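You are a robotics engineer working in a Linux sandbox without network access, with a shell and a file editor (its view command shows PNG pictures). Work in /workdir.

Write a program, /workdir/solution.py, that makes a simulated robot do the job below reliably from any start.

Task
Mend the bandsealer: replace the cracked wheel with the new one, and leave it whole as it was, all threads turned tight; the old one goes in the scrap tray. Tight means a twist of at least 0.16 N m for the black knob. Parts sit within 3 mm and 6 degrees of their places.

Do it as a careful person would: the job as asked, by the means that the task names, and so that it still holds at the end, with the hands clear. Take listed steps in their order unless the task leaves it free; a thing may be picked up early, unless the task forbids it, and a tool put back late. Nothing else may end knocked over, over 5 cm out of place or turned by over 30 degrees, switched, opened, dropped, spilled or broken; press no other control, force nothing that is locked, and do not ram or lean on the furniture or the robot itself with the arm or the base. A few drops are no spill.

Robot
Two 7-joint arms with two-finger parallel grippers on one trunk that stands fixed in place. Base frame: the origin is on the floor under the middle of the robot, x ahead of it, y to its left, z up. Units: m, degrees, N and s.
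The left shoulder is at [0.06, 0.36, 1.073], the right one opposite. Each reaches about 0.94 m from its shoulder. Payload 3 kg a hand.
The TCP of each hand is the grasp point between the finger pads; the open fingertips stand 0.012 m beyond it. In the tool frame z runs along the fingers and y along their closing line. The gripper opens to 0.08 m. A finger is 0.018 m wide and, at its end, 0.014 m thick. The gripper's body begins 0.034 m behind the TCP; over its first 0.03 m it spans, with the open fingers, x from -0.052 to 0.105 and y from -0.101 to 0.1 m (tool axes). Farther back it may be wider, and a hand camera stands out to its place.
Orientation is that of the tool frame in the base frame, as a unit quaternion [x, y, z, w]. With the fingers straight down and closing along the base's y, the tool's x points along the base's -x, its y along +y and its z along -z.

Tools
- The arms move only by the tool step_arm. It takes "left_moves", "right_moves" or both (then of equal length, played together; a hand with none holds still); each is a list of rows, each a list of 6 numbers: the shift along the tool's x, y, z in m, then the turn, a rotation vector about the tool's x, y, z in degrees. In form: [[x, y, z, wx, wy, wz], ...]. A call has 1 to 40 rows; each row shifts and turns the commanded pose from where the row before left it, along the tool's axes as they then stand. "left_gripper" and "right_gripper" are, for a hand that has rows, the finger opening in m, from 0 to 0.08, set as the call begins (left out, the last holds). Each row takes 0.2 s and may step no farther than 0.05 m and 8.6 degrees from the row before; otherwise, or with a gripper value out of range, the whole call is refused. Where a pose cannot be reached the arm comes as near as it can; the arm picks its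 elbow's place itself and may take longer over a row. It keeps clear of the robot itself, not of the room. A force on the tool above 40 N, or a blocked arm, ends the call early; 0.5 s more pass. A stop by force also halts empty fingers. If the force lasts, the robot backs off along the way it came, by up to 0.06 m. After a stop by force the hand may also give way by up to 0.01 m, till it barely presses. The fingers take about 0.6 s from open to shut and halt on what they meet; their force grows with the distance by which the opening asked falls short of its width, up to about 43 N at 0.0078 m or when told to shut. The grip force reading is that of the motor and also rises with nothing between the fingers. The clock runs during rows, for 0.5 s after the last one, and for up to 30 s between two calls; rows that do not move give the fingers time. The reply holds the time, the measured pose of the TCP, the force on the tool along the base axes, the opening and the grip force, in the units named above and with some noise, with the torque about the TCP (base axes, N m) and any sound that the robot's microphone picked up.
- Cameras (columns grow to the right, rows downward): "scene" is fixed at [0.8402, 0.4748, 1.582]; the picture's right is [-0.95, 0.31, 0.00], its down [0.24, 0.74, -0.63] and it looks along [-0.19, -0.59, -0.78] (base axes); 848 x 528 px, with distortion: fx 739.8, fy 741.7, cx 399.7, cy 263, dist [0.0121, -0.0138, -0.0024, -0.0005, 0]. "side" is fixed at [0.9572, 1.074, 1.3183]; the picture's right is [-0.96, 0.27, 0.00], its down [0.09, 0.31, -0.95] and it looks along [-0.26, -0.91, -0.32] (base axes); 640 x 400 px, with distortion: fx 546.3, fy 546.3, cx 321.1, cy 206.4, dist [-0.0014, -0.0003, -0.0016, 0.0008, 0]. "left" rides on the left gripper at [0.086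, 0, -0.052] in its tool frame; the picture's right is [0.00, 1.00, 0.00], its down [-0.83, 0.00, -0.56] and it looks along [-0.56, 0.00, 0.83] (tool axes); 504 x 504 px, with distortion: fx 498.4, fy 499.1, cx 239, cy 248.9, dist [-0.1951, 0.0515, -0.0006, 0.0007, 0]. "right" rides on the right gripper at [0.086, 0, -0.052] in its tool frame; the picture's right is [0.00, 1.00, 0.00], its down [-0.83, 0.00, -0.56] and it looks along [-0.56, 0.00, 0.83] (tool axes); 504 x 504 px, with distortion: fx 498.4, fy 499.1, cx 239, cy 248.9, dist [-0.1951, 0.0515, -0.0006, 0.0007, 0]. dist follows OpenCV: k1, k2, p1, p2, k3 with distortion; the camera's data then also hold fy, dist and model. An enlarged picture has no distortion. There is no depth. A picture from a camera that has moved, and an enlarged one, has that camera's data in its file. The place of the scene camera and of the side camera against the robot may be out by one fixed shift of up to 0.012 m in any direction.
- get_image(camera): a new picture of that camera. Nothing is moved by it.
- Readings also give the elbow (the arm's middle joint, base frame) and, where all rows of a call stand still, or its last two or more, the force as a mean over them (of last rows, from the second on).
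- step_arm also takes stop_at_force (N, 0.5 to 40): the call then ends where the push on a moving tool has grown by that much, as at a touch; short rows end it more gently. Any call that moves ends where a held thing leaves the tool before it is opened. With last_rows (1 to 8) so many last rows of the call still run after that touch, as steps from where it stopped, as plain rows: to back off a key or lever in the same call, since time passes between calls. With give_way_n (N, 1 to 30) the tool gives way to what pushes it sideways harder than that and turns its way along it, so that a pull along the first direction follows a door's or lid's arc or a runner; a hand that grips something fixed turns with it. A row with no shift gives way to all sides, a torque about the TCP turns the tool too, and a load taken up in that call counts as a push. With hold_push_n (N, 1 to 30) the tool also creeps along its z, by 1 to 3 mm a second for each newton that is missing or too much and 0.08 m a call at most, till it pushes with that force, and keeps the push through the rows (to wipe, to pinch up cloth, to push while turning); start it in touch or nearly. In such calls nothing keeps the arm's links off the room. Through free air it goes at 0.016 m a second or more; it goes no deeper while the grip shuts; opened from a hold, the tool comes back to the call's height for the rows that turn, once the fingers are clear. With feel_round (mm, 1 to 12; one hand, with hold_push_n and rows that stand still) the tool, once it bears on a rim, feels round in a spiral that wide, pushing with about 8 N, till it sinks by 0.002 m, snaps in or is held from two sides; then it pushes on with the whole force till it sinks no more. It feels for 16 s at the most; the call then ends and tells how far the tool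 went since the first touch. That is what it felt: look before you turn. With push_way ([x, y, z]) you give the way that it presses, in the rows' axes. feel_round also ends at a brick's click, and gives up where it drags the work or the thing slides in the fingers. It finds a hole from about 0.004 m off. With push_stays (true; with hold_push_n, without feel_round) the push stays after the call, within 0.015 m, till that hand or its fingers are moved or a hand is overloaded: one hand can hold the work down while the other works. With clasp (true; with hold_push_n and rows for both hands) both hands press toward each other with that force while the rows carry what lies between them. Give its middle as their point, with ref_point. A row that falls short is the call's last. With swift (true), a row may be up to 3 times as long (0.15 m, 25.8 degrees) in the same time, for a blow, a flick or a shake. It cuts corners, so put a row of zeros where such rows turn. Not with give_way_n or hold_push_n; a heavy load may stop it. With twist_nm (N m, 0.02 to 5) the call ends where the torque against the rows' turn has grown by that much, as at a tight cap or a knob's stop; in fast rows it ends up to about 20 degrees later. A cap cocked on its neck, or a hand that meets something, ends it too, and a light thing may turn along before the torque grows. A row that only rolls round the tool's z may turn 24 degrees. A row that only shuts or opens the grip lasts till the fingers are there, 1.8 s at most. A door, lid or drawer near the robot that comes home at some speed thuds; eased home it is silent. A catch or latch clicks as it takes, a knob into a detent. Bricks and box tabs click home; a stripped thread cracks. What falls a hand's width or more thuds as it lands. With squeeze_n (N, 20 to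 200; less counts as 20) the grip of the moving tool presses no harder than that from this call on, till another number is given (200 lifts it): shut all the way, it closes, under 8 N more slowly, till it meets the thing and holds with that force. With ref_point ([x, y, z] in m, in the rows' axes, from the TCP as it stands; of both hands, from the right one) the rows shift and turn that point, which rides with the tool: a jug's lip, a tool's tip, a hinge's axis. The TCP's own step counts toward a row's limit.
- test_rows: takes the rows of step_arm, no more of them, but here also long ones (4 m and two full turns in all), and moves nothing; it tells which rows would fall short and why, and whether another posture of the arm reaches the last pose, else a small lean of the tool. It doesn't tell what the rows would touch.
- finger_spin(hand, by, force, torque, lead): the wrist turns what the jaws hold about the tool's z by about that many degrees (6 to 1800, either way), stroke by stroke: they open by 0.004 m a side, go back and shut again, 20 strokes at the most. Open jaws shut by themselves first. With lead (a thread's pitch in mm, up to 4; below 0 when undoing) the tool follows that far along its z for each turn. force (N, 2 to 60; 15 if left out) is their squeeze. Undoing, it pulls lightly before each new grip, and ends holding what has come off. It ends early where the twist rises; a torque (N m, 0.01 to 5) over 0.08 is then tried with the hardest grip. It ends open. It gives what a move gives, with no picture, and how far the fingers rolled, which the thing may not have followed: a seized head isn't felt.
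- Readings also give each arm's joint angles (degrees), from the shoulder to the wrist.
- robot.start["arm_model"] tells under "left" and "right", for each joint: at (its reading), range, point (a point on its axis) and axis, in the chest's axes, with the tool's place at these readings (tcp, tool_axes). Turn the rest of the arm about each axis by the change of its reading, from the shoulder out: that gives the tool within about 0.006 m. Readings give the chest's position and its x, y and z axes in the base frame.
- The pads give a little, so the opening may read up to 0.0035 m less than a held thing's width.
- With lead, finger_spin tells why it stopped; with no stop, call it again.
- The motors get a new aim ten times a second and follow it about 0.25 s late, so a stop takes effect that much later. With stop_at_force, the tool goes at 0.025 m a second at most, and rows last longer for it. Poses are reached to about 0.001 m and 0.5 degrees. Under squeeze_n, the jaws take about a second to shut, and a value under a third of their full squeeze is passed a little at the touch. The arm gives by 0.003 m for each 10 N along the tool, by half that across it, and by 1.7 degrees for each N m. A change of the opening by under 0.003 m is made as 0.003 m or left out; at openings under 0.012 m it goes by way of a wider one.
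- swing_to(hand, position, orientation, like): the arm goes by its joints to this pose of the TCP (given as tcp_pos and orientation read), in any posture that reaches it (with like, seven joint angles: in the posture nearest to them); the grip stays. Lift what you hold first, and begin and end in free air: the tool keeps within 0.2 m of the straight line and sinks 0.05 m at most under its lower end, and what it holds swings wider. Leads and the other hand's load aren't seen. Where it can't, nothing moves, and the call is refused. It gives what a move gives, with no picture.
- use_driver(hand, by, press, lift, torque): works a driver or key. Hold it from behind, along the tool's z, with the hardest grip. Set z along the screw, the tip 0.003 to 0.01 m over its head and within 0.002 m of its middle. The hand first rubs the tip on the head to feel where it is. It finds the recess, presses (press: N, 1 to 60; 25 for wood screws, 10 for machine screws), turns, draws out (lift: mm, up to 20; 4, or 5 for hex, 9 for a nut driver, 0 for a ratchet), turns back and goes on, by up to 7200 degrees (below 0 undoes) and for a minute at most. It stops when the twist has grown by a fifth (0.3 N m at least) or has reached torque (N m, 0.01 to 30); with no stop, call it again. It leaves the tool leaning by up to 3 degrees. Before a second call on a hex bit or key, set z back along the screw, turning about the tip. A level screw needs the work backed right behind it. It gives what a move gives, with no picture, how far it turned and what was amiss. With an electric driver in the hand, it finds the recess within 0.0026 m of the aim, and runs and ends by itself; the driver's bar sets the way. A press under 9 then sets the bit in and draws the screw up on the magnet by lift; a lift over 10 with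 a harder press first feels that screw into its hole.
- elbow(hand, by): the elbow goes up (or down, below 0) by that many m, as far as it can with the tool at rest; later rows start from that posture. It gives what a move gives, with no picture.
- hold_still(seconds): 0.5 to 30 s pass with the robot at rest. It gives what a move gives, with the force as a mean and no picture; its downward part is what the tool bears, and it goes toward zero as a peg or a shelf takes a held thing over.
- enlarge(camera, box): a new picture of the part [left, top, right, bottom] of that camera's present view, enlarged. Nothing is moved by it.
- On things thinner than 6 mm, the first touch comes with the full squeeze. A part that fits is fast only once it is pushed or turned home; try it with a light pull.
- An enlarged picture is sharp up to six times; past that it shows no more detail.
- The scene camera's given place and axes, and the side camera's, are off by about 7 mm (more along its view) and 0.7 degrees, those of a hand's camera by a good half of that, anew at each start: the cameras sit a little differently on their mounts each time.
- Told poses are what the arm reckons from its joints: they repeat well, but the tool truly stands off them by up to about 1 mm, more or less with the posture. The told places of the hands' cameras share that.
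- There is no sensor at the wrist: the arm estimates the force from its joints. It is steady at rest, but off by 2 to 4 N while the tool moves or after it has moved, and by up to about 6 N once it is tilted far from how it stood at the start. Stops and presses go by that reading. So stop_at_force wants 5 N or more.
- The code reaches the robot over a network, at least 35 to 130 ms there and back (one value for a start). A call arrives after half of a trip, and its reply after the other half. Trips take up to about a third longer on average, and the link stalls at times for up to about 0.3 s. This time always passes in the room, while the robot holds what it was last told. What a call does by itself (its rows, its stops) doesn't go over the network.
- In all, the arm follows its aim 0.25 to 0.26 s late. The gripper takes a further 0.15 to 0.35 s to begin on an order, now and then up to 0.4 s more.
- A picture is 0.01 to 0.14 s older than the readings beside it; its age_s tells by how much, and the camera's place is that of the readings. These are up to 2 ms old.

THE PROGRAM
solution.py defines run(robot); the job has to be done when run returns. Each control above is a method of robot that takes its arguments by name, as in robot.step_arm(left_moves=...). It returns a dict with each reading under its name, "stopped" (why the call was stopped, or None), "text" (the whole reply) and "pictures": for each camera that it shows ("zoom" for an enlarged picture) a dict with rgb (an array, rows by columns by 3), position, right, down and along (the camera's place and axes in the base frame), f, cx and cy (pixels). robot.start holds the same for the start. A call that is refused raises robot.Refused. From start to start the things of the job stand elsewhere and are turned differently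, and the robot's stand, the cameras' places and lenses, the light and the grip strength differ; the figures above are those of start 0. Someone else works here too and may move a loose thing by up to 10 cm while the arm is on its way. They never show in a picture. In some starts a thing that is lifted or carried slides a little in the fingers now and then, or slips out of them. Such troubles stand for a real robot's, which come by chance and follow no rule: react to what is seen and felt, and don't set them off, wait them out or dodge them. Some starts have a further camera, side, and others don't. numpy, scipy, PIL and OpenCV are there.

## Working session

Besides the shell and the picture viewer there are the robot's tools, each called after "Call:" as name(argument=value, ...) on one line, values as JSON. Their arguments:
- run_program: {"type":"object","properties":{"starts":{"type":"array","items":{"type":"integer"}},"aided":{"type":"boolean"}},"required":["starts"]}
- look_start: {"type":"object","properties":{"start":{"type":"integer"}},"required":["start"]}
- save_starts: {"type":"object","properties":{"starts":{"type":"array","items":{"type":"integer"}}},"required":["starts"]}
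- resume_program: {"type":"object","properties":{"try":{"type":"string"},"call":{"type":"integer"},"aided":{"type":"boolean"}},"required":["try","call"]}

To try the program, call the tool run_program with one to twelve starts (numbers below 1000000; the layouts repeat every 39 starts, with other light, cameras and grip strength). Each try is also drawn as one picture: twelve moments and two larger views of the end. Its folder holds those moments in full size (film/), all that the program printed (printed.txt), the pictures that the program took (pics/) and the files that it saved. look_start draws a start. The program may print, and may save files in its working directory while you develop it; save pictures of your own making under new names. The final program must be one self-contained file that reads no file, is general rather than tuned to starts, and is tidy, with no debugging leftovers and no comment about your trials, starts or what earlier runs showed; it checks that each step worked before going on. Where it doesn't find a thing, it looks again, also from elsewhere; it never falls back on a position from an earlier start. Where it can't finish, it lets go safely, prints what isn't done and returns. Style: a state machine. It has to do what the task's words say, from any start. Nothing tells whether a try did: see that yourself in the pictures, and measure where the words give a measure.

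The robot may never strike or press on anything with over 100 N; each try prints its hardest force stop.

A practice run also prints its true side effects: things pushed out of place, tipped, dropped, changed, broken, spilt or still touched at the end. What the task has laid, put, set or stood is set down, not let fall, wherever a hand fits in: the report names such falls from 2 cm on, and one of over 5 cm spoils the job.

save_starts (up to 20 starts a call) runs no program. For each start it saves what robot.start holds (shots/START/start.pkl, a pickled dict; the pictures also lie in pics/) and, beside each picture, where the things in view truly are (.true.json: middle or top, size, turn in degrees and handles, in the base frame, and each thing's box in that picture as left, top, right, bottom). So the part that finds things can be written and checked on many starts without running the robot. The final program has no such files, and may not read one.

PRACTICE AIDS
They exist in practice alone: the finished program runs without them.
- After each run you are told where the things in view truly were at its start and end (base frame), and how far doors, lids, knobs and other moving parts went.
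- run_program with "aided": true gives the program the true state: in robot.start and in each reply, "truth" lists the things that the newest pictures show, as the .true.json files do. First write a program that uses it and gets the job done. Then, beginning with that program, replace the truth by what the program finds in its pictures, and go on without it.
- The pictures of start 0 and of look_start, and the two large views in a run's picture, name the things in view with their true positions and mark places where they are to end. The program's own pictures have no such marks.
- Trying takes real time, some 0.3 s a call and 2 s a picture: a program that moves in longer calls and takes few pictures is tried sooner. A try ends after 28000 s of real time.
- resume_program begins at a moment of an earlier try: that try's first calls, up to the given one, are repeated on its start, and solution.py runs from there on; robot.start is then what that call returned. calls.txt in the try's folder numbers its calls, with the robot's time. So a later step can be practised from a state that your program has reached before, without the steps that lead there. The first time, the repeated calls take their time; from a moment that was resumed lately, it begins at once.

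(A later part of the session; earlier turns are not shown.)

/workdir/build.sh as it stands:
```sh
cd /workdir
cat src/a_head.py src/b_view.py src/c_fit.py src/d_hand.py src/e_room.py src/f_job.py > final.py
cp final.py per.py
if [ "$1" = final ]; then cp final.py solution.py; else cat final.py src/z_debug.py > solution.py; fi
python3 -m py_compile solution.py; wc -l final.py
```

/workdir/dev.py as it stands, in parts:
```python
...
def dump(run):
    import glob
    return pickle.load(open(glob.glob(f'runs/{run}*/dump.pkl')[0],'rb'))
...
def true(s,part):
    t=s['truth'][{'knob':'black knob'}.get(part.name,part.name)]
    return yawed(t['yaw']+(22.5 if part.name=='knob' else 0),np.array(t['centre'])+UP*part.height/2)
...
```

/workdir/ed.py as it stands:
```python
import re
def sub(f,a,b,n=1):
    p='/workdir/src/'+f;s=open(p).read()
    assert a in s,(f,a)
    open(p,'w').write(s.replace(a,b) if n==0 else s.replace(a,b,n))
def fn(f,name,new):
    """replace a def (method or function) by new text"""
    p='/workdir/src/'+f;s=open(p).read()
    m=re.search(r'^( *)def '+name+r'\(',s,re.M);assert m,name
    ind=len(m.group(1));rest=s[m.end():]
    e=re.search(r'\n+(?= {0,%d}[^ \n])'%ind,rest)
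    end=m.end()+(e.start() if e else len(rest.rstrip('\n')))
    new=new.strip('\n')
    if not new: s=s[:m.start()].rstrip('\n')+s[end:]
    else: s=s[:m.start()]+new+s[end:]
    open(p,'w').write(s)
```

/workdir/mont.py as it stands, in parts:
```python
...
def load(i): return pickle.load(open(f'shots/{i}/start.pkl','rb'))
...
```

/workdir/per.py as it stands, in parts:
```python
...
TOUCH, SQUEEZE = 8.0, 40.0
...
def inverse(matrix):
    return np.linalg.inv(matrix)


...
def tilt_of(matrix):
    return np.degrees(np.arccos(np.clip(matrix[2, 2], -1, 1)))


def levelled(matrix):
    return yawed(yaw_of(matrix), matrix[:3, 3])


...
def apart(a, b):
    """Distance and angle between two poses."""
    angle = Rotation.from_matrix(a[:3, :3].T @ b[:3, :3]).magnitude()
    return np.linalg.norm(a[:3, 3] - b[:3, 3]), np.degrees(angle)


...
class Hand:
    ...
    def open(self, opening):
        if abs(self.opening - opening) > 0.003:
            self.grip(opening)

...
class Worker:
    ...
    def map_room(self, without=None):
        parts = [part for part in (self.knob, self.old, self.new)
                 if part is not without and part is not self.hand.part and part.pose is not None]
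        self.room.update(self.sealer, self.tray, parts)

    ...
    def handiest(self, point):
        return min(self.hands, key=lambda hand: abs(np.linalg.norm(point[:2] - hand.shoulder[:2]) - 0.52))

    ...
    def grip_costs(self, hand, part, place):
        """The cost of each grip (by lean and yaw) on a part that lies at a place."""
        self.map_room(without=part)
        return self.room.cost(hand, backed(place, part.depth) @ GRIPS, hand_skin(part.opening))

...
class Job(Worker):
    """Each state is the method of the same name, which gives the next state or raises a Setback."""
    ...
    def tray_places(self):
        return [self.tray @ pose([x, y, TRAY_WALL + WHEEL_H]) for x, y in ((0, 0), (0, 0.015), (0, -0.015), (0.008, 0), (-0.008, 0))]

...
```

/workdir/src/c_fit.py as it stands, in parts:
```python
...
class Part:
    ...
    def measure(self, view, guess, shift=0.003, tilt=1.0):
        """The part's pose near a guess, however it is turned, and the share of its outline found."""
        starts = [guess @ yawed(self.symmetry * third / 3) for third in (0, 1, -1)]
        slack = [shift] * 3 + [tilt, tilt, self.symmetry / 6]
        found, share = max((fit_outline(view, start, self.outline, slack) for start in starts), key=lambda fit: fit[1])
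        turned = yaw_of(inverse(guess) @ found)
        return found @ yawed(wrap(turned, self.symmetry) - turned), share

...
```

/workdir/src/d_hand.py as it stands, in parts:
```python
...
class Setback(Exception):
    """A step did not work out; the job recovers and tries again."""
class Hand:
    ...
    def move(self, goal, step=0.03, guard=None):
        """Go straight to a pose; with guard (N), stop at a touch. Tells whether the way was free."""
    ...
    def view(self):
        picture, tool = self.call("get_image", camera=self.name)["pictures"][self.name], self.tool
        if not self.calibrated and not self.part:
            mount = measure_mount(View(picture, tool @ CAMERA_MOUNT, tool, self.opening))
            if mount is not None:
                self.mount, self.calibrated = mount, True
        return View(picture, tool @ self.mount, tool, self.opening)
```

```bash
cd /workdir; python3 - <<'E'
from ed import *
fn('d_hand.py','go','''
    def go(self, goal, step=0.03, guard=None):
        """A move that has to arrive."""
        if self.move(goal, step, guard) and apart(self.tool, goal)[0] > 0.002:
            self.move(goal, 0.005, TOUCH)
        distance, angle = apart(self.tool, goal)
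        if distance > 0.004 or angle > 3:
            raise Setback(f"the {self.name} hand stopped {distance * 1000:.0f} mm short")
''')
fn('f_job.py','gauge','''
    def gauge(self):
        """Measure how the part sits in the fingers. A tilt too small to trust is left out."""
        hand = self.hand
        expected = hand.tool @ hand.held
        found, share = hand.part.measure(hand.view(), expected, 0.002, 3.0)
        if share > 0.5:
            change = inverse(expected) @ found
            hand.held = hand.held @ (levelled(change) if tilt_of(change) < 2 else change)
        return share > 0.5
''')
E
sh build.sh
```

```text
1146 final.py
```

Call:
run_program(starts=[5], aided=true)

```text
start 5: the program crashed; ended at 294 s after 52 calls; force stops 0; side effects: none; picture: runs/011_start5/film.png
truly, at the start (base frame, m): new wheel middle [0.788, 0.189, 0.752], turned 156.0 degrees; black knob middle [0.588, 0.134, 0.846], turned -135.0 degrees; cracked wheel middle [0.588, 0.134, 0.824], turned -135.0 degrees; band scrap top [0.527, -0.044, 0.744], turned -139.0 degrees; band sealer leaflet middle [0.815, -0.087, 0.873], turned -133.0 degrees; scrap tray middle [0.527, -0.044, 0.755], turned -139.0 degrees
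truly, at the end (base frame, m): new wheel middle [0.788, 0.189, 0.752], turned 156.0 degrees; black knob middle [0.599, 0.033, 0.816], turned 128.0 degrees; cracked wheel middle [0.588, 0.134, 0.824], turned -135.0 degrees; band scrap top [0.527, -0.044, 0.744], turned -139.0 degrees; scrap tray middle [0.527, -0.044, 0.755], turned -139.0 degrees; band sealer leaflet middle [0.815, -0.087, 0.873], turned -133.0 degrees
{} TAKE_OLD
Traceback (most recent call last):
  File "solution.py", line 1209, in run
    try: job.run()
         ~~~~~~~^^
  File "solution.py", line 949, in run
    self.state = getattr(self, self.state.name.lower())()
                 ~~~~~~~~~~~~~~~~~~~~~~~~~~~~~~~~~~~~~~^^
  File "solution.py", line 1203, in g
    try: return f(self)
                ~^^^^^^
  File "solution.py", line 1025, in take_old
    self.take(self.old, choose)
    ~~~~~~~~~^^^^^^^^^^^^^^^^^^
  File "solution.py", line 852, in take
    hand, tool = choose()
    ^^^^^^^^^^
TypeError: cannot unpack non-iterable NoneType object
```

```bash
cd /workdir; cut -c1-330 runs/011_start5/log.txt | sed -n '/== take_old/,$p'
```

```text
== take_old cpu 15
```

```bash
cd /workdir; cat >> dev.py <<'E'
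class FakeRobot:
    def __init__(s,i): s.start=pickle.load(open(f'shots/{i%39}/start.pkl','rb'))
def job_from(run,start):
    D=dump(run);J=Job(FakeRobot(start));J.sealer,J.tray,J.room.points=D['sealer'],D['tray'],D['points']
    J.hand=J.fitter=J.handiest(J.sealer[:3,3]);T=D['shots'][-1]
    for p in (J.knob,J.old,J.new):
        try:p.pose=true(T,p)
        except KeyError:pass
    J.shaft=J.sealer
    return J
def topview(J):
    J.map_room();h=(J.room.distance==0).sum(0)*2
    return cv2.applyColorMap(np.clip(h*1.3,0,255).astype(np.uint8),cv2.COLORMAP_JET)[::-1]
E
cat > t11.py <<'E'
from dev import *
np.set_printoptions(precision=0,linewidth=250)
J=job_from('011',5)
print(J.grip_costs(J.hand,J.old,J.old.pose))
print(J.grip_costs(J.hand,J.old,J.tray_places()[0]))
cv2.imwrite('v/a.jpg',cv2.resize(topview(J),None,fx=2,fy=2,interpolation=0))
E
python3 t11.py
```

```text
[[inf inf inf inf inf inf inf inf inf inf inf inf inf inf inf inf inf inf inf inf inf inf inf inf inf inf inf inf  5.  3.  4. inf inf inf inf inf]
 [inf inf inf inf inf inf inf inf inf inf inf inf inf inf inf inf inf inf inf inf inf inf inf inf inf inf inf inf  5.  3.  4. inf inf inf inf inf]
 [inf inf inf inf inf  4.  3.  4.  4. inf  4.  4.  3.  4. inf inf inf inf inf inf inf inf inf inf inf inf inf inf  5.  5.  3. inf inf inf inf inf]
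 [inf inf inf inf inf  4.  3.  4.  3.  3.  3.  2.  1.  4. inf inf inf inf inf inf inf inf inf inf inf inf inf inf  5.  4.  3. inf inf inf inf inf]
 [inf inf inf inf inf  3.  3.  4.  4.  3.  3.  2.  1.  3. inf inf inf inf inf inf inf inf inf inf inf inf inf inf  5.  3.  2.  4. inf inf inf inf]
 [inf inf inf inf inf  3.  2.  3.  4.  3.  4.  2.  1.  4. inf inf inf inf inf inf inf inf inf inf inf inf inf inf  5.  3.  2.  4. inf inf inf inf]
 [inf inf inf inf inf  4.  2.  3.  3.  3.  4.  3.  2.  4. inf inf inf inf inf inf inf inf inf inf inf inf inf inf  4.  3.  2.  3. inf inf inf inf]
 [inf inf inf inf inf inf  2.  3.  3.  3.  4.  4.  2. inf inf inf inf inf inf inf inf inf inf inf inf inf inf inf  4.  3.  2.  4. inf inf inf inf]
 [inf inf inf inf inf inf  2.  3.  3.  3.  4.  4.  2. inf inf inf inf inf inf inf inf inf inf inf inf inf inf inf inf inf inf inf inf inf inf inf]
 [inf inf inf inf inf inf  3.  3.  3.  3.  4.  2.  4. inf inf inf inf inf inf inf inf inf inf inf inf inf inf inf inf inf inf inf inf inf inf inf]]
[[inf inf inf inf inf inf inf inf inf inf inf inf inf inf inf inf inf inf inf inf inf inf inf inf inf inf inf inf inf inf inf inf inf inf inf inf]
 [inf inf inf inf inf inf inf inf inf inf inf inf inf inf inf inf inf inf inf inf inf inf inf inf inf inf inf inf inf inf inf inf inf inf inf inf]
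 [inf inf inf inf inf inf inf inf inf inf inf inf inf inf inf inf inf inf inf inf inf inf inf inf inf inf inf inf inf inf inf inf inf inf inf inf]
 [inf inf inf inf inf inf inf inf inf inf inf inf inf inf inf inf inf inf inf inf inf inf inf inf inf inf inf inf inf inf inf inf inf inf inf inf]
 [inf inf inf inf inf inf inf inf inf inf inf inf inf inf inf inf inf inf inf inf inf inf inf inf inf inf inf inf inf inf inf inf inf inf inf inf]
 [inf inf inf inf inf inf inf inf inf inf inf inf inf inf inf inf inf inf inf inf inf inf inf inf inf inf inf inf inf inf inf inf inf inf inf inf]
 [inf inf inf inf inf inf inf inf inf inf inf inf inf inf inf inf inf inf inf inf inf inf inf inf inf inf inf inf inf inf inf inf inf inf inf inf]
 [inf inf inf inf inf inf inf inf inf inf inf inf inf inf inf inf inf inf inf inf inf inf inf inf inf inf inf inf inf inf inf inf inf inf inf inf]
 [inf inf inf inf inf inf inf inf inf inf inf inf inf inf inf inf inf inf inf inf inf inf inf inf inf inf inf inf inf inf inf inf inf inf inf inf]
 [inf inf inf inf inf inf inf inf inf inf inf inf inf inf inf inf inf inf inf inf inf inf inf inf inf inf inf inf inf inf inf inf inf inf inf inf]]
```

View /workdir/v/a.jpg

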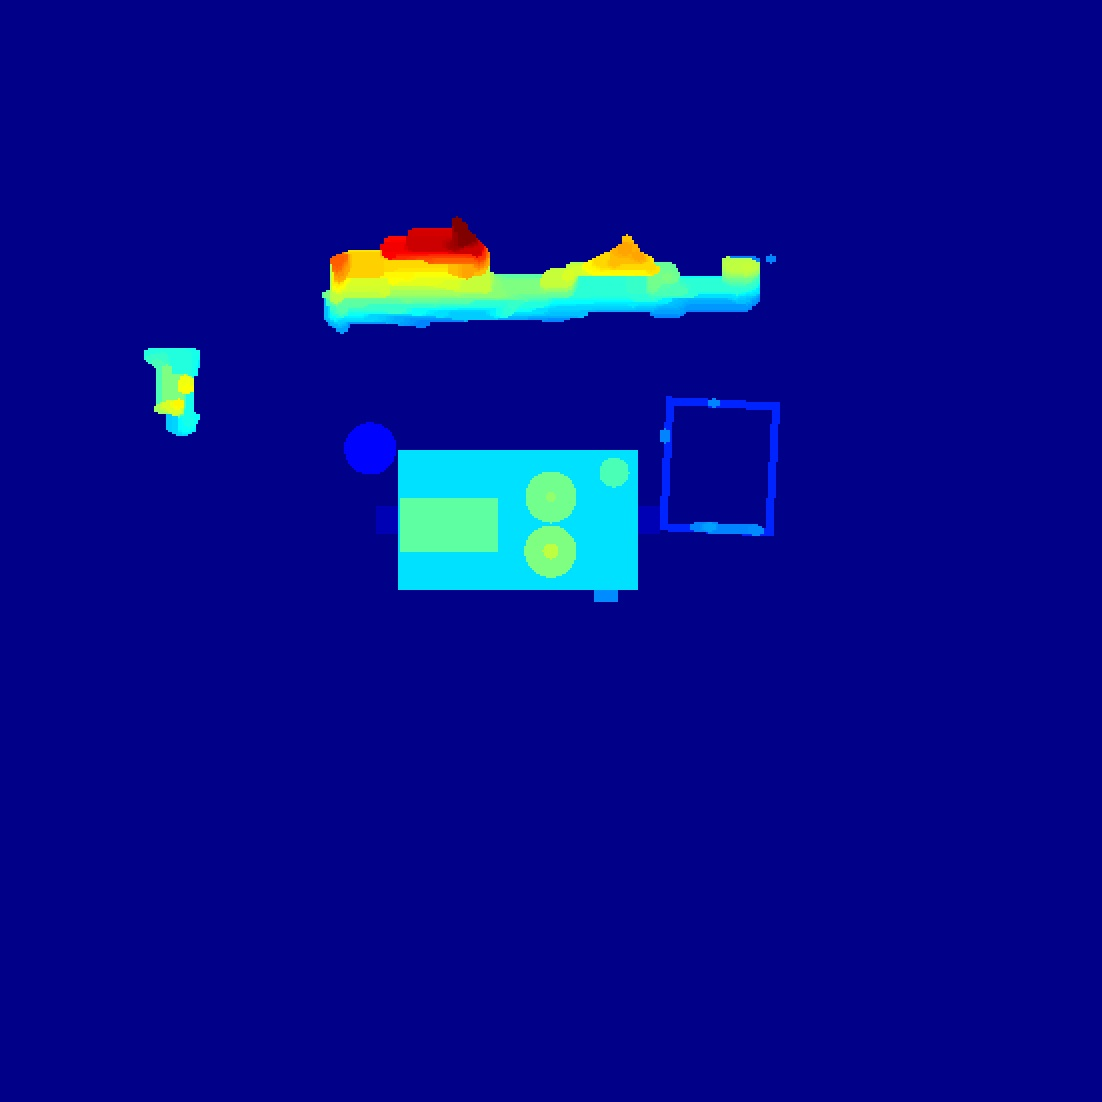

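```bash
cd /workdir && ls && cat build.sh && wc -l src/* && cat src/a_head.py src/b_view.py
```

```text
__pycache__
build.sh
cal1.py
cal2.py
cal2t.py
cal3.py
cal4.py
col.py
d26.npy
d26t.npy
dev.py
ed.py
final.py
geo.py
lib0.py
m.py
mont.py
per.py
pics
runs
shots
solution.py
src
start0
summ.py
t1.py
t10.py
t11.py
t2.py
t3.py
t4.py
t5.py
t6.py
t7.py
t8.py
t9.py
tab.py
v
cd /workdir
cat src/a_head.py src/b_view.py src/c_fit.py src/d_hand.py src/e_room.py src/f_job.py > final.py
cp final.py per.py
if [ "$1" = final ]; then cp final.py solution.py; else cat final.py src/z_debug.py > solution.py; fi
python3 -m py_compile solution.py; wc -l final.py
  124 src/a_head.py
  195 src/b_view.py
  165 src/c_fit.py
  118 src/d_hand.py
   83 src/e_room.py
  461 src/f_job.py
   25 src/x_collect.py
   66 src/z_debug.py
 1237 total
"""Mend the band sealer: swap its cracked pressure wheel for the new one.

The job is a state machine (class Job). Parts are spotted by colour and then measured by fitting
their outlines in the hand cameras' pictures. What stands around is mapped by stereo, and each
grip is chosen for reach and clearance. Lengths are in m, angles in degrees, forces in N.
A pose is a 4x4 matrix; a part's pose lies at the middle of its top face.
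"""
from collections import Counter
from dataclasses import dataclass
from enum import Enum, auto
from functools import cached_property
from typing import Callable

import cv2
import numpy as np
from scipy.ndimage import gaussian_filter1d, map_coordinates
from scipy.optimize import least_squares
from scipy.spatial.transform import Rotation, Slerp

UP = np.array([0.0, 0.0, 1.0])

# The parts.
WHEEL_R, WHEEL_H, HUB_R, HUB_H, HOLE_HALF = 0.026, 0.024, 0.016, 0.001, 0.0063
KNOB_R, KNOB_H, KNOB_LOBE, KNOB_CHAMFER, BORE_R = 0.0148, 0.020, 0.0006, 0.0011, 0.0041
TRAY_HALF, TRAY_H, TRAY_WALL = np.array([0.055, 0.065]), 0.03, 0.004
THREAD_PITCH = 1.25  # mm
TIGHT = 0.25  # N m, with a margin over the 0.16 that the job asks

# The sealer's frame: on the shaft, level with the seated wheel's top; y points to the drive wheel.
DECK_Z, BENCH_Z, STUD_TOP = -0.030, -0.096, 0.013
DRIVE_WHEEL, DRIVE_WHEEL_R = np.array([0.0, 0.0539, -0.001]), 0.0259
PULLEYS, PULLEY_R = np.array([[x, y, -0.0072] for x in (-0.0656, -0.1373) for y in (0.0126, 0.0406)]), 0.0114
HEATERS = np.array([[x, y, -0.010] for x in (-0.09, -0.11) for y in (0.013, 0.041)])
BARE_DECK = np.array([[x, y, DECK_Z] for x in (-0.08, -0.12) for y in (-0.025, 0.085)])
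DECK_BOX = (-0.153, 0.088, -0.038, 0.102, DECK_Z)  # x from, x to, y from, y to, top
SEALER_BOXES = [DECK_BOX, (-0.15, -0.052, -0.001, 0.054, -0.006), (0.043, 0.067, -0.05, -0.038, -0.045),
                (-0.175, 0.11, 0.018, 0.046, -0.088)]
SEALER_POSTS = [(DRIVE_WHEEL, DRIVE_WHEEL_R), (DRIVE_WHEEL + 0.006 * UP, 0.005), (STUD_TOP * UP, 0.008)]
KNOB_REST = np.array([0.064, 0.078, DECK_Z])
WHEEL_RESTS = np.array([[0.056, -0.004, DECK_Z], [0.058, 0.012, DECK_Z]])

# The robot. The camera mount's columns are the picture's right, down and along, and its place.
CAMERA_MOUNT = np.array([[0, -0.8264, -0.563, 0.086], [1, 0, 0, 0], [0, -0.563, 0.8264, -0.052], [0, 0, 0, 1]])
WRIST_BACK, WRIST_ASIDE = 0.207, 0.088  # from the TCP to the wrist's middle
HAND_BOXES = [(-0.033, 0.033, -0.103, 0.103, -0.11, -0.034), (-0.053, 0.108, -0.026, 0.026, -0.09, -0.031)]
FINGER_BOXES = [(-0.010, 0.010, 0.0, 0.014, -0.005, 0.012), (-0.011, 0.011, 0.0, 0.027, -0.034, -0.005)]
FRONT = np.array([0.42, 0.0])  # the free space before the robot, from which a hand looks around
USUAL_BENCH = 0.74  # the height at which the search begins; the real one is measured
OVERLOOK, HOVER = 0.36, 0.06  # the TCP's height over the bench to look around, and off a part to measure it
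TOUCH, SQUEEZE = 8.0, 40.0
STILL = [0.0] * 6


# ------------------------------------------------------------------------------------------ poses

def pose(position, rotation=np.eye(3)):
    matrix = np.eye(4)
    matrix[:3, :3], matrix[:3, 3] = rotation, position
    return matrix


def turn(axis, angle):
    return Rotation.from_euler(axis, angle, degrees=True).as_matrix()


def yawed(angle, position=(0, 0, 0)):
    return pose(position, turn("z", angle))


def nudge(matrix, x):
    """The pose shifted by x[:3] and turned by the rotation vector x[3:], along its own axes."""
    return matrix @ pose(x[:3], Rotation.from_rotvec(x[3:], degrees=True).as_matrix())


def raised(matrix, height):
    return pose(height * UP) @ matrix


def backed(tool, distance=HOVER):
    return tool @ pose(-distance * UP)


def apply(matrix, points):
    return np.asarray(points) @ matrix[:3, :3].T + matrix[:3, 3]


def inverse(matrix):
    return np.linalg.inv(matrix)


def unit(vectors):
    return vectors / np.linalg.norm(vectors, axis=-1, keepdims=True)


def yaw_of(matrix):
    """Heading of a pose, read from its y axis, which stays level when a tool leans."""
    return np.degrees(np.arctan2(-matrix[..., 0, 1], matrix[..., 1, 1]))


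def tilt_of(matrix):
    return np.degrees(np.arccos(np.clip(matrix[2, 2], -1, 1)))


def levelled(matrix):
    return yawed(yaw_of(matrix), matrix[:3, 3])


def wrap(angle, period=360.0):
    return (angle + period / 2) % period - period / 2


def tool_pose(position, yaw, lean=0.0):
    """Fingers down, the camera facing along yaw; a positive lean tips the fingers that way too."""
    return pose(position, turn("z", yaw) @ turn("y", 180 - lean))


def apart(a, b):
    """Distance and angle between two poses."""
    angle = Rotation.from_matrix(a[:3, :3].T @ b[:3, :3]).magnitude()
    return np.linalg.norm(a[:3, 3] - b[:3, 3]), np.degrees(angle)


LEANS, YAWS = np.array([-50, -40, -30, -20, -10, 0, 10, 20, 30, 40]), np.arange(0, 360, 10)
GRIPS = np.array([[tool_pose([0, 0, 0], yaw, lean) for yaw in YAWS] for lean in LEANS])


# --------------------------------------------------------------------------------------- pictures

class View:
    """A picture with its camera. For a hand camera, tool and opening tell where the fingers are."""

    def __init__(self, picture, camera=None, tool=None, opening=None):
        axes = np.stack([picture["right"], picture["down"], picture["along"]], 1)
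        self.told = pose(picture["position"], axes)
        self.camera = self.told if camera is None else camera
        self.tool, self.opening = tool, opening
        self.rgb = np.asarray(picture["rgb"], np.float32)
        self.size = np.array(self.rgb.shape[1::-1])
        self.focal = np.array([picture["f"], picture.get("fy", picture["f"])])
        self.middle = np.array([picture["cx"], picture["cy"]])
        self.dist = np.array(picture.get("dist", np.zeros(5)), float)

    def pixels(self, local):
        """Pixels of points given in the camera's own frame."""
        depth = np.maximum(local[..., 2], 1e-3)
        x, y = np.clip(local[..., 0] / depth, -2, 2), np.clip(local[..., 1] / depth, -2, 2)
        k1, k2, p1, p2, k3 = self.dist
        r2 = x * x + y * y
        gain = 1 + r2 * (k1 + r2 * (k2 + r2 * k3))
        bent = [x * gain + 2 * p1 * x * y + p2 * (r2 + 2 * x * x), y * gain + p1 * (r2 + 2 * y * y) + 2 * p2 * x * y]
        return np.stack(bent, -1) * self.focal + self.middle

    def project(self, points):
        return self.pixels(apply(inverse(self.camera), points))

    def rays(self, step):
        """The line of sight of every step-th pixel in the camera's own frame, at a depth of 1."""
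        uv = np.dstack(np.meshgrid(*(np.arange(0.0, n, step) for n in self.size)))
        lens = np.array([[self.focal[0], 0, self.middle[0]], [0, self.focal[1], self.middle[1]], [0, 0, 1]])
        xy = cv2.undistortPoints(uv.reshape(-1, 1, 2), lens, self.dist).reshape(uv.shape)
        return np.dstack([xy, np.ones(uv.shape[:2])])

    def read(self, image, points):
        """Values of an image at a 2-D array of points; 0 outside the picture."""
        uv = self.project(points).astype(np.float32)
        return cv2.remap(image.astype(np.float32), uv[..., 0], uv[..., 1], cv2.INTER_LINEAR)

    @cached_property
    def balanced(self):
        """The picture scaled so that its pale surfaces are a neutral 1."""
        sample = self.rgb[::4, ::4].reshape(-1, 3)
        high = sample.max(1)
        pale = sample[(high - sample.min(1) < 0.3 * high) & (high < 250)]
        if len(pale) < 100:
            return self.rgb / max(high.mean(), 1.0)
        return self.rgb / np.median(pale[pale.max(1) >= np.percentile(pale.max(1), 40)], 0)

    @cached_property
    def light(self):
        return self.balanced.mean(2)

    @cached_property
    def shade(self):
        return np.log(self.light + 0.05)

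    @cached_property
    def colourless(self):
        """Falls with the red, brown or yellow in a pixel, whatever its brightness."""
        red, blue = self.balanced[..., 0], self.balanced[..., 2]
        return (blue - red) / (blue + red + 0.1)

    @cached_property
    def clear(self):
        """Mask of the pixels that the hand's own fingers do not cover."""
        mask = np.ones(self.rgb.shape[:2], np.uint8)
        if self.tool is not None:
            for side in (-1, 1):
                corners = [[x, side * (self.opening / 2 + y), z] for x in (-0.011, 0.011)
                           for y, z in ((-0.001, 0.013), (0.016, 0.013), (-0.001, -0.03), (0.03, -0.02))]
                hull = cv2.convexHull(self.project(apply(self.tool, corners)).astype(np.int32))
                cv2.fillConvexPoly(mask, hull, 0)
        return mask > 0

    @cached_property
    def detail(self):
        """Edges of brightness and of hue at an even contrast, and as a third layer the clear mask."""
        logs = np.log(self.balanced + 0.1)
        layers = np.dstack([logs.mean(2), 2 * (logs[..., 0] - logs[..., 1])])
        band = cv2.GaussianBlur(layers, (0, 0), 1.2) - cv2.GaussianBlur(layers, (0, 0), 4)
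        band /= np.sqrt(cv2.GaussianBlur((band ** 2).sum(2), (0, 0), 4) + 0.005 ** 2)[..., None]
        return np.dstack([band, cv2.erode(self.clear.astype(np.uint8), np.ones((13, 13)))]).astype(np.float32)

    @cached_property
    def colours(self):
        hue, sat, value = cv2.split(cv2.cvtColor(cv2.GaussianBlur(self.balanced, (0, 0), 0.7), cv2.COLOR_RGB2HSV))
        hue = wrap(hue)
        masks = {"red": (hue > -15) & (hue < 14) & (sat > 0.4) & (value > 0.3),
                 "brown": (hue > 14) & (hue < 33) & (sat > 0.28) & (value > 0.2) & (value < 1.0),
                 "yellow": (hue > 36) & (hue < 62) & (sat > 0.38) & (value > 0.3),
                 "pale": (sat < 0.25) & (value > 0.7),
                 "dark": (sat < 0.3) & (value < 0.62) | (value < 0.2)}
        return {name: mask & self.clear for name, mask in masks.items()}


class Plan:
    """A square grid of places around a point, onto which pictures are laid as if seen from above."""

    def __init__(self, middle, half, cell=0.002):
        self.cell = cell
        steps = np.arange(-half, half + cell / 2, cell)
        self.xy = np.stack(np.meshgrid(middle[0] + steps, middle[1] + steps), -1)

    def at(self, z):
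        return np.dstack([self.xy, np.full(self.xy.shape[:2], z)])

    def offsets(self, reach):
        steps = np.arange(-round(reach / self.cell), round(reach / self.cell) + 1) * self.cell
        return np.meshgrid(steps, steps)

    def ring_mean(self, image, inner, outer):
        radius = np.hypot(*self.offsets(outer))
        kernel = ((radius >= inner) & (radius <= outer)).astype(np.float32)
        return cv2.filter2D(image, -1, kernel / kernel.sum(), borderType=cv2.BORDER_CONSTANT)

    def peaks(self, score, z, least, count=4):
        """The best separate places of a score map, as (score, point)."""
        score, found = score.copy(), []
        while len(found) < count and score.max() >= least:
            index = np.unravel_index(score.argmax(), score.shape)
            found.append((float(score[index]), np.append(self.xy[index], z)))
            score[np.linalg.norm(self.xy - self.xy[index], axis=2) < 0.025] = -np.inf
        return found


def spot_sealer(view, plan, z):
    """Candidates (score, pose) for the sealer: a brown wheel with the drive wheel and heaters by it."""
    colours, found = view.colours, []
    yaws = np.arange(-180, 180, 2.0)
    metal = np.vstack([circle(0.014, 0, 4) + DRIVE_WHEEL, PULLEYS, BARE_DECK])
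    brown = plan.ring_mean(view.read(colours["brown"], plan.at(z - 0.006)), 0.017, 0.025)
    for share, point in plan.peaks(brown, z, 0.3):
        frames = [yawed(yaw, point) for yaw in yaws]
        yellow = view.read(colours["yellow"], np.array([apply(f, HEATERS) for f in frames])).mean(1)
        pale = view.read(colours["pale"], np.array([apply(f, metal) for f in frames])).mean(1)
        score = share * gaussian_filter1d(yellow * pale ** 2, 2, mode="wrap")
        found.append((score.max(), frames[score.argmax()]))
    return [item for item in found if item[0] > 0.1]


def spot_wheel(view, plan, z, colour):
    """Candidates (score, point) for a wheel whose top lies at z: coloured tyre, pale hub, dark hole."""
    top = plan.at(z)
    pale = view.read(view.colours["pale"], top)
    tyre = plan.ring_mean(view.read(view.colours[colour], top), 0.018, 0.024)
    hub, hole = plan.ring_mean(pale, 0.009, 0.014), 1 - plan.ring_mean(pale, 0, 0.004)
    return plan.peaks(tyre * (0.3 + 0.7 * hub) * (0.6 + 0.4 * hole), z, 0.25)


def spot_knob(view, plan, z, colour):
    """Candidates (score, point) for the knob with its top at z: a lone dark post."""
    dark = view.colours[colour]
    post = np.minimum(view.read(dark, plan.at(z - 0.002)), view.read(dark, plan.at(z - KNOB_H + 0.002)))
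    return plan.peaks(plan.ring_mean(post, 0, 0.013) - plan.ring_mean(post, 0.018, 0.024), z, 0.45)


def spot_tray(view, plan, bench):
    """The best (score, pose) for the tray; what the hand or its load hides counts neither way."""
    known = view.clear & ~view.colours["brown"]
    votes = np.where(view.colours["yellow"], 1.0, -1.0) * known
    solid = np.minimum(view.read(votes, plan.at(bench + 0.003)), view.read(votes, plan.at(bench + TRAY_H - 0.002)))
    x, y = plan.offsets(0.09)
    best = (0.0, None)
    for yaw in np.arange(0, 180, 3.0):
        c, s = np.cos(np.radians(yaw)), np.sin(np.radians(yaw))
        kernel = ((abs(c * x + s * y) < TRAY_HALF[0]) & (abs(c * y - s * x) < TRAY_HALF[1])).astype(np.float32)
        score = cv2.filter2D(solid, -1, kernel / kernel.sum(), borderType=cv2.BORDER_CONSTANT)
        for value, point in plan.peaks(score, bench, best[0], 1):
            best = (value, yawed(yaw, point))
    return best


def stereo_points(views):
    """Points on the edges that several views, taken a few cm apart, agree on (a plane sweep)."""
    first, step = views[0], 0.07
    rays, wanted, nearness = first.rays(2), first.detail[::2, ::2], np.arange(0.7, 7.5, step)
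    costs = np.zeros((len(nearness), *rays.shape[:2]), np.float32)
    for view in views[1:]:
        offset = inverse(view.told) @ first.told
        turned = rays @ offset[:3, :3].T
        for cost, near in zip(costs, nearness):
            seen = cv2.remap(view.detail, view.pixels(turned + near * offset[:3, 3]).astype(np.float32), None, cv2.INTER_LINEAR)
            cost += cv2.blur(np.where(seen[..., 2] > 0.99, ((seen - wanted)[..., :2] ** 2).sum(2), 1), (5, 5)) / (len(views) - 1)
    best = np.clip(costs.argmin(0), 1, len(nearness) - 2)
    before, at, after = (np.take_along_axis(costs, best[None] + i, 0)[0] for i in (-1, 0, 1))
    rival = np.where(abs(np.arange(len(nearness))[:, None, None] - best) > 3, costs, np.inf).min(0)
    sure = np.where((at < 0.4 * rival) & (rival > 0.25) & (wanted[..., 2] > 0), best, -99).astype(np.int16)
    sure = cv2.filterSpeckles(sure, -99, 25, 1)[0] >= 0
    near = nearness[best] + step * np.clip(0.5 * (before - after) / (before - 2 * at + after + 1e-9), -0.5, 0.5)
    return apply(first.camera, (rays / near[..., None])[sure])
```

```bash
cd /workdir && cat src/c_fit.py src/d_hand.py
```

```text
# ----------------------------------------------------------------------------------- outline fits
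# An outline is a list of edges (points, towards, image): the image rises across the edge in the
# direction "towards". All are given in the frame of the thing that they belong to.

def circle(radius, z, count=48):
    angles = np.linspace(0, 2 * np.pi, count, endpoint=False)
    return np.stack([radius * np.cos(angles), radius * np.sin(angles), np.full(count, float(z))], 1)


def line(a, b, towards, image, count=10):
    return np.linspace(a, b, count), np.tile(np.asarray(towards, float), (count, 1)), image


def rim(radius, z, image, eye=None, near=True, sign=1, count=48):
    """A circular edge; with eye, only the arc that faces the camera (near) or faces away."""
    points, outward = circle(radius, z, count), circle(1.0, 0, count)
    if eye is None:
        return points, sign * outward, image
    facing = ((eye - points) * outward).sum(1) * (1 if near else -1)
    order = np.roll(np.arange(count), -facing.argmin())
    order = order[facing[order] > 0]
    return points[order], sign * outward[order], image


def wheel_outline(view, eye):
    edges = []
    for radius, top, foot, sign in ((HUB_R, -0.0002, -HUB_H, -1), (WHEEL_R, -0.0025, 0.0025 - WHEEL_H, 1)):
        edges += [rim(radius, foot, view.colourless, eye, True, sign), rim(radius, top, view.colourless, eye, False, sign)]
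    for quarter in range(4):
        out, along = turn("z", 90 * quarter)[:, :2].T
        edges.append(line(HOLE_HALF * (out - 0.75 * along), HOLE_HALF * (out + 0.75 * along), out, view.light))
    return edges


def knob_outline(view, eye):
    def lobed(z, near, sign):
        points, towards, image = rim(KNOB_R, z, view.shade, eye, near, sign, 96)
        angle = np.arctan2(points[:, 1], points[:, 0])
        points[:, :2] *= 1 - KNOB_LOBE * (1 - np.cos(8 * angle))[:, None] / KNOB_R
        return points, towards, image

    return [rim(BORE_R, 0, view.shade), lobed(-KNOB_CHAMFER, True, -1), lobed(-KNOB_CHAMFER, False, 1),
            lobed(KNOB_CHAMFER - KNOB_H, True, 1)]


def sealer_outline(view, eye):
    """The tyre of the wheel on the shaft, and the tops of the drive wheel and the pulleys."""
    discs = [(DRIVE_WHEEL, rim(DRIVE_WHEEL_R, 0, view.light, sign=-1))]
    discs += [(middle, rim(PULLEY_R, 0, view.colourless, sign=-1, count=24)) for middle in PULLEYS]
    return wheel_outline(view, eye)[2:4] + [(points + middle, towards, image) for middle, (points, towards, image) in discs]


def finger_outline(view, eye):
    """The edges of the dark finger pads, in the frame of the camera on its nominal mount."""
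    half, top, tip, thick, edges = 0.0086, -0.00613, 0.00948, 0.0094, []
    for side in (-1, 1):
        near, far, outer = (side * (view.opening / 2 + y) for y in (0.0025, thick - 0.002, thick))
        edges += [line([half, outer, top + 0.002], [half, outer, tip - 0.003], [0, side, 0], view.light),
                  line([half, near, top], [half, far, top], [-1, 0, 0], view.light),
                  line([half - 0.0005, near, tip], [half - 0.0005, far, tip], [1, 0, 1], view.light)]
    return [(apply(inverse(CAMERA_MOUNT), points), towards @ CAMERA_MOUNT[:3, :3], image)
            for points, towards, image in edges]


def find_edges(view, frame, outline, reach, hidden):
    """Search across each edge of an outline; gives model points, pixels found and edge normals."""
    local = inverse(view.camera) @ frame
    steps = np.arange(-reach, reach + 0.01, 0.25)
    found, tried = [], 0
    for points, towards, image in outline(view, inverse(local)[:3, 3]):
        if len(points) < 3:
            continue
        uv = view.pixels(apply(local, points))
        tangent = np.gradient(uv, axis=0)
        normal = tangent[:, ::-1] * [1, -1] / (np.linalg.norm(tangent, axis=1, keepdims=True) + 1e-9)
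        normal *= np.sign(((view.pixels(apply(local, points + 1e-4 * towards)) - uv) * normal).sum(1))[:, None]
        across = uv[:, None] + steps[:, None] * normal[:, None]
        profile = map_coordinates(image, [across[..., 1], across[..., 0]], order=1, mode="nearest")
        slope = gaussian_filter1d(profile, 3 + reach / 4, axis=1, order=1, mode="nearest") / 0.25
        peak = (slope * (1 - 0.5 * (steps / reach) ** 2)).argmax(1)
        inner, row = np.clip(peak, 1, len(steps) - 2), np.arange(len(uv))
        before, at, after = slope[row, inner - 1], slope[row, inner], slope[row, inner + 1]
        offset = steps[inner] + 0.25 * np.clip(0.5 * (before - after) / np.minimum(before - 2 * at + after, -1e-9), -2, 2)
        seen = (uv > 3).all(1) & (uv < view.size - 4).all(1)
        if hidden:
            seen[seen] = view.clear[uv[seen, 1].astype(int), uv[seen, 0].astype(int)]
        good = seen & (peak == inner) & (at > 0.008)
        tried += seen.sum()
        found.append((points[good], (uv + offset[:, None] * normal)[good], normal[good]))
    return (*(np.concatenate(column) for column in zip(*found)), tried)


def fit_outline(view, guess, outline, slack, reaches=(0.004, 0.002, 0.001, 0.0005, 0.0005), hidden=True):
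    """Refine a pose by its outline. slack: how far each of the six coordinates is free to stray.

    Gives the pose and the share of the visible outline that was found where the pose puts it.
    """
    x, slack, to_camera = np.zeros(6), np.asarray(slack, float), inverse(view.camera)
    scale = view.focal[0] / max(apart(view.camera, guess)[0], 0.11)
    for reach in np.clip(scale * np.array(reaches), 2.5, 16):
        points, pixels, normals, tried = find_edges(view, nudge(guess, x * slack), outline, reach, hidden)
        if len(points) < 20:
            return guess, 0.0

        def misses(x):
            return ((view.pixels(apply(to_camera @ nudge(guess, x * slack), points)) - pixels) * normals).sum(1)

        def residuals(x):
            return np.append(np.arcsinh(misses(x) / (0.15 * reach)), x)

        x = least_squares(residuals, x, loss="soft_l1", f_scale=1.0, max_nfev=15).x
    return nudge(guess, x * slack), float((abs(misses(x)) < 1.0).sum() / tried)


def measure_mount(view):
    """The hand camera's true place on the tool, from where it sees the fingers; None if unclear."""
    points, towards, _ = zip(*finger_outline(view, None))
    points, towards = np.concatenate(points), np.concatenate(towards)
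    across, deep = np.arange(-0.010, 0.0101, 0.001), np.arange(-0.02, 0.0201, 0.001)
    shifts = np.stack(np.meshgrid(across, across, deep), -1).reshape(-1, 1, 3)
    shade = cv2.GaussianBlur(view.shade, (0, 0), 1.5)

    def shade_at(step):
        uv = view.pixels(points + shifts + step * towards).astype(np.float32)
        return cv2.remap(shade, uv[..., 0], uv[..., 1], cv2.INTER_LINEAR, borderMode=cv2.BORDER_REPLICATE)

    contrast = np.clip(shade_at(0.001) - shade_at(-0.001), -0.5, 0.5).sum(1)
    guess = view.camera @ pose(shifts[contrast.argmax(), 0])
    seen, share = fit_outline(view, guess, finger_outline, [0.003] * 3 + [0.01, 0.01, 0.3], (0.002, 0.001, 0.0005, 0.0005), False)
    return CAMERA_MOUNT @ inverse(seen) @ view.camera if share > 0.8 else None


@dataclass
class Part:
    """A loose part: what it looks like, how it is gripped, and where it was last seen."""
    name: str
    colour: str
    spot: Callable
    outline: Callable
    radius: float
    height: float
    symmetry: int  # it looks the same when turned by this angle
    depth: float  # the TCP grips it this far under its top
    pose: np.ndarray = None

    @property
    def opening(self):
        return 2 * self.radius + 0.015

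    def measure(self, view, guess, shift=0.003, tilt=1.0):
        """The part's pose near a guess, however it is turned, and the share of its outline found."""
        starts = [guess @ yawed(self.symmetry * third / 3) for third in (0, 1, -1)]
        slack = [shift] * 3 + [tilt, tilt, self.symmetry / 6]
        found, share = max((fit_outline(view, start, self.outline, slack) for start in starts), key=lambda fit: fit[1])
        turned = yaw_of(inverse(guess) @ found)
        return found @ yawed(wrap(turned, self.symmetry) - turned), share

    def detect(self, view, plan, floors):
        """Poses at which a picture shows the part standing on one of these floors, the best first."""
        spots = [point for floor in floors for _, point in self.spot(view, plan, floor + self.height, self.colour)]
        fits = [(*self.measure(view, pose(point), 0.005), point) for point in spots]
        return [found for found, share, point in sorted(fits, key=lambda fit: -fit[1])
                if share > 0.5 and abs(found[2, 3] - point[2]) < 0.012]


# ------------------------------------------------------------------------------------------ hands

class Setback(Exception):
    """A step did not work out; the job recovers and tries again."""


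class Hand:
    """One arm with its gripper and camera. Both hands share one dict of the latest readings."""

    def __init__(self, robot, name, readings):
        self.robot, self.name, self.readings = robot, name, readings
        model = readings["arm_model"][name]
        self.shoulder = np.add(readings["chest position"], model["point"][0])
        self.roll_sense, self.roll_middle = np.sign(model["axis"][6][2]), np.mean(model["range"][6])
        self.mount, self.calibrated = CAMERA_MOUNT, False
        self.part, self.held = None, None  # what it holds, and that part's pose in the tool frame

    @property
    def tool(self):
        rotation = Rotation.from_quat(self.readings[self.name + "_orientation"]).as_matrix()
        return pose(self.readings[self.name + "_tcp_pos"], rotation)

    @property
    def opening(self):
        return self.readings[self.name + "_opening"]

    def call(self, control, **arguments):
        reply = getattr(self.robot, control)(**arguments)
        self.readings.update(reply)
        return reply

    def azimuth(self, tools):
        offset = tools[..., :2, 3] - self.shoulder[:2]
        return np.degrees(np.arctan2(offset[..., 1], offset[..., 0]))

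    def roll(self, tools):
        """About how far the last joint would stand from the middle of its range."""
        return wrap(yaw_of(tools) - self.azimuth(tools) - self.roll_sense * self.roll_middle)

    def turn_between(self, start, goal):
        """The change of yaw from a pose like the present one to a goal, the way that the wrist can."""
        short = wrap(yaw_of(goal) - yaw_of(start))
        rolled = self.roll_sense * (self.readings[self.name + "_joint angles"][6] - self.roll_middle)
        wanted = self.roll(goal) - rolled + wrap(self.azimuth(goal) - self.azimuth(start))
        return np.where(abs(short) < 5, short, wanted + wrap(short - wanted))

    def wrist(self, tools):
        along = tools[..., :3, 2]
        flange = tools[..., :3, 3] - WRIST_BACK * along
        outward = flange - self.shoulder
        return flange - WRIST_ASIDE * unit(outward - along * (outward * along).sum(-1, keepdims=True))

    def strain(self, tools):
        """The cost of poses for the arm: 0 well within its reach, infinite beyond it."""
        stretch, roll = np.linalg.norm(self.wrist(tools) - self.shoulder, axis=-1), abs(self.roll(tools))
        cost = (np.maximum(stretch - 0.65, 0) / 0.04) ** 2 + (np.maximum(0.29 - stretch, 0) / 0.04) ** 2 + (roll / 150) ** 4
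        return np.where((stretch > 0.235) & (stretch < 0.712) & (roll < 155), cost, np.inf)

    def path(self, start, goal, step):
        """Poses along the straight way from start to goal."""
        yaw, change = yaw_of(start), float(self.turn_between(start, goal))
        leans = Rotation.from_matrix([turn("z", -yaw) @ start[:3, :3], turn("z", -yaw - change) @ goal[:3, :3]])
        angle = abs(change) + np.degrees((leans[0].inv() * leans[1]).magnitude())
        shares = np.linspace(0, 1, 2 + int(max(apart(start, goal)[0] / step, angle / 8)))
        return np.array([pose((1 - s) * start[:3, 3] + s * goal[:3, 3], turn("z", yaw + s * change) @ lean)
                         for s, lean in zip(shares, Slerp([0, 1], leans)(shares).as_matrix())])

    def move(self, goal, step=0.03, guard=None):
        """Go straight to a pose; with guard (N), stop at a touch. Tells whether the way was free."""
        poses = self.path(self.tool, goal, step)
        steps = inverse(poses[:-1]) @ poses[1:]
        rows = np.hstack([steps[:, :3, 3], Rotation.from_matrix(steps[:, :3, :3]).as_rotvec(degrees=True)]).tolist() + [STILL]
        options = {"stop_at_force": guard} if guard else {}
        for first in range(0, len(rows), 40):
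            stopped = self.call("step_arm", **{self.name + "_moves": rows[first:first + 40]}, **options)["stopped"]
            self.check_grip()
            if stopped:
                return False
        return True

    def go(self, goal, step=0.03, guard=None):
        """A move that has to arrive."""
        if self.move(goal, step, guard) and apart(self.tool, goal)[0] > 0.002:
            self.move(goal, 0.005, TOUCH)
        distance, angle = apart(self.tool, goal)
        if distance > 0.004 or angle > 3:
            raise Setback(f"the {self.name} hand stopped {distance * 1000:.0f} mm short")

    def settle(self, goal):
        """Take up the sideways error that the joints' friction leaves of a move."""
        for _ in range(5):
            level = raised(goal, self.tool[2, 3] - goal[2, 3])
            distance, angle = apart(self.tool, level)
            if distance < 0.0004 and angle < 0.5:
                break
            self.move(level, 0.003, TOUCH)

    def grip(self, opening):
        self.call("step_arm", **{self.name + "_moves": [STILL], self.name + "_gripper": opening}, squeeze_n=SQUEEZE)

    def open(self, opening):
        if abs(self.opening - opening) > 0.003:
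            self.grip(opening)

    def check_grip(self):
        if self.part and self.opening < 2 * self.part.radius - 0.008:
            name, self.part = self.part.name, None
            raise Setback(f"the {name} slipped out of the fingers")

    def view(self):
        picture, tool = self.call("get_image", camera=self.name)["pictures"][self.name], self.tool
        if not self.calibrated and not self.part:
            mount = measure_mount(View(picture, tool @ CAMERA_MOUNT, tool, self.opening))
            if mount is not None:
                self.mount, self.calibrated = mount, True
        return View(picture, tool @ self.mount, tool, self.opening)
```

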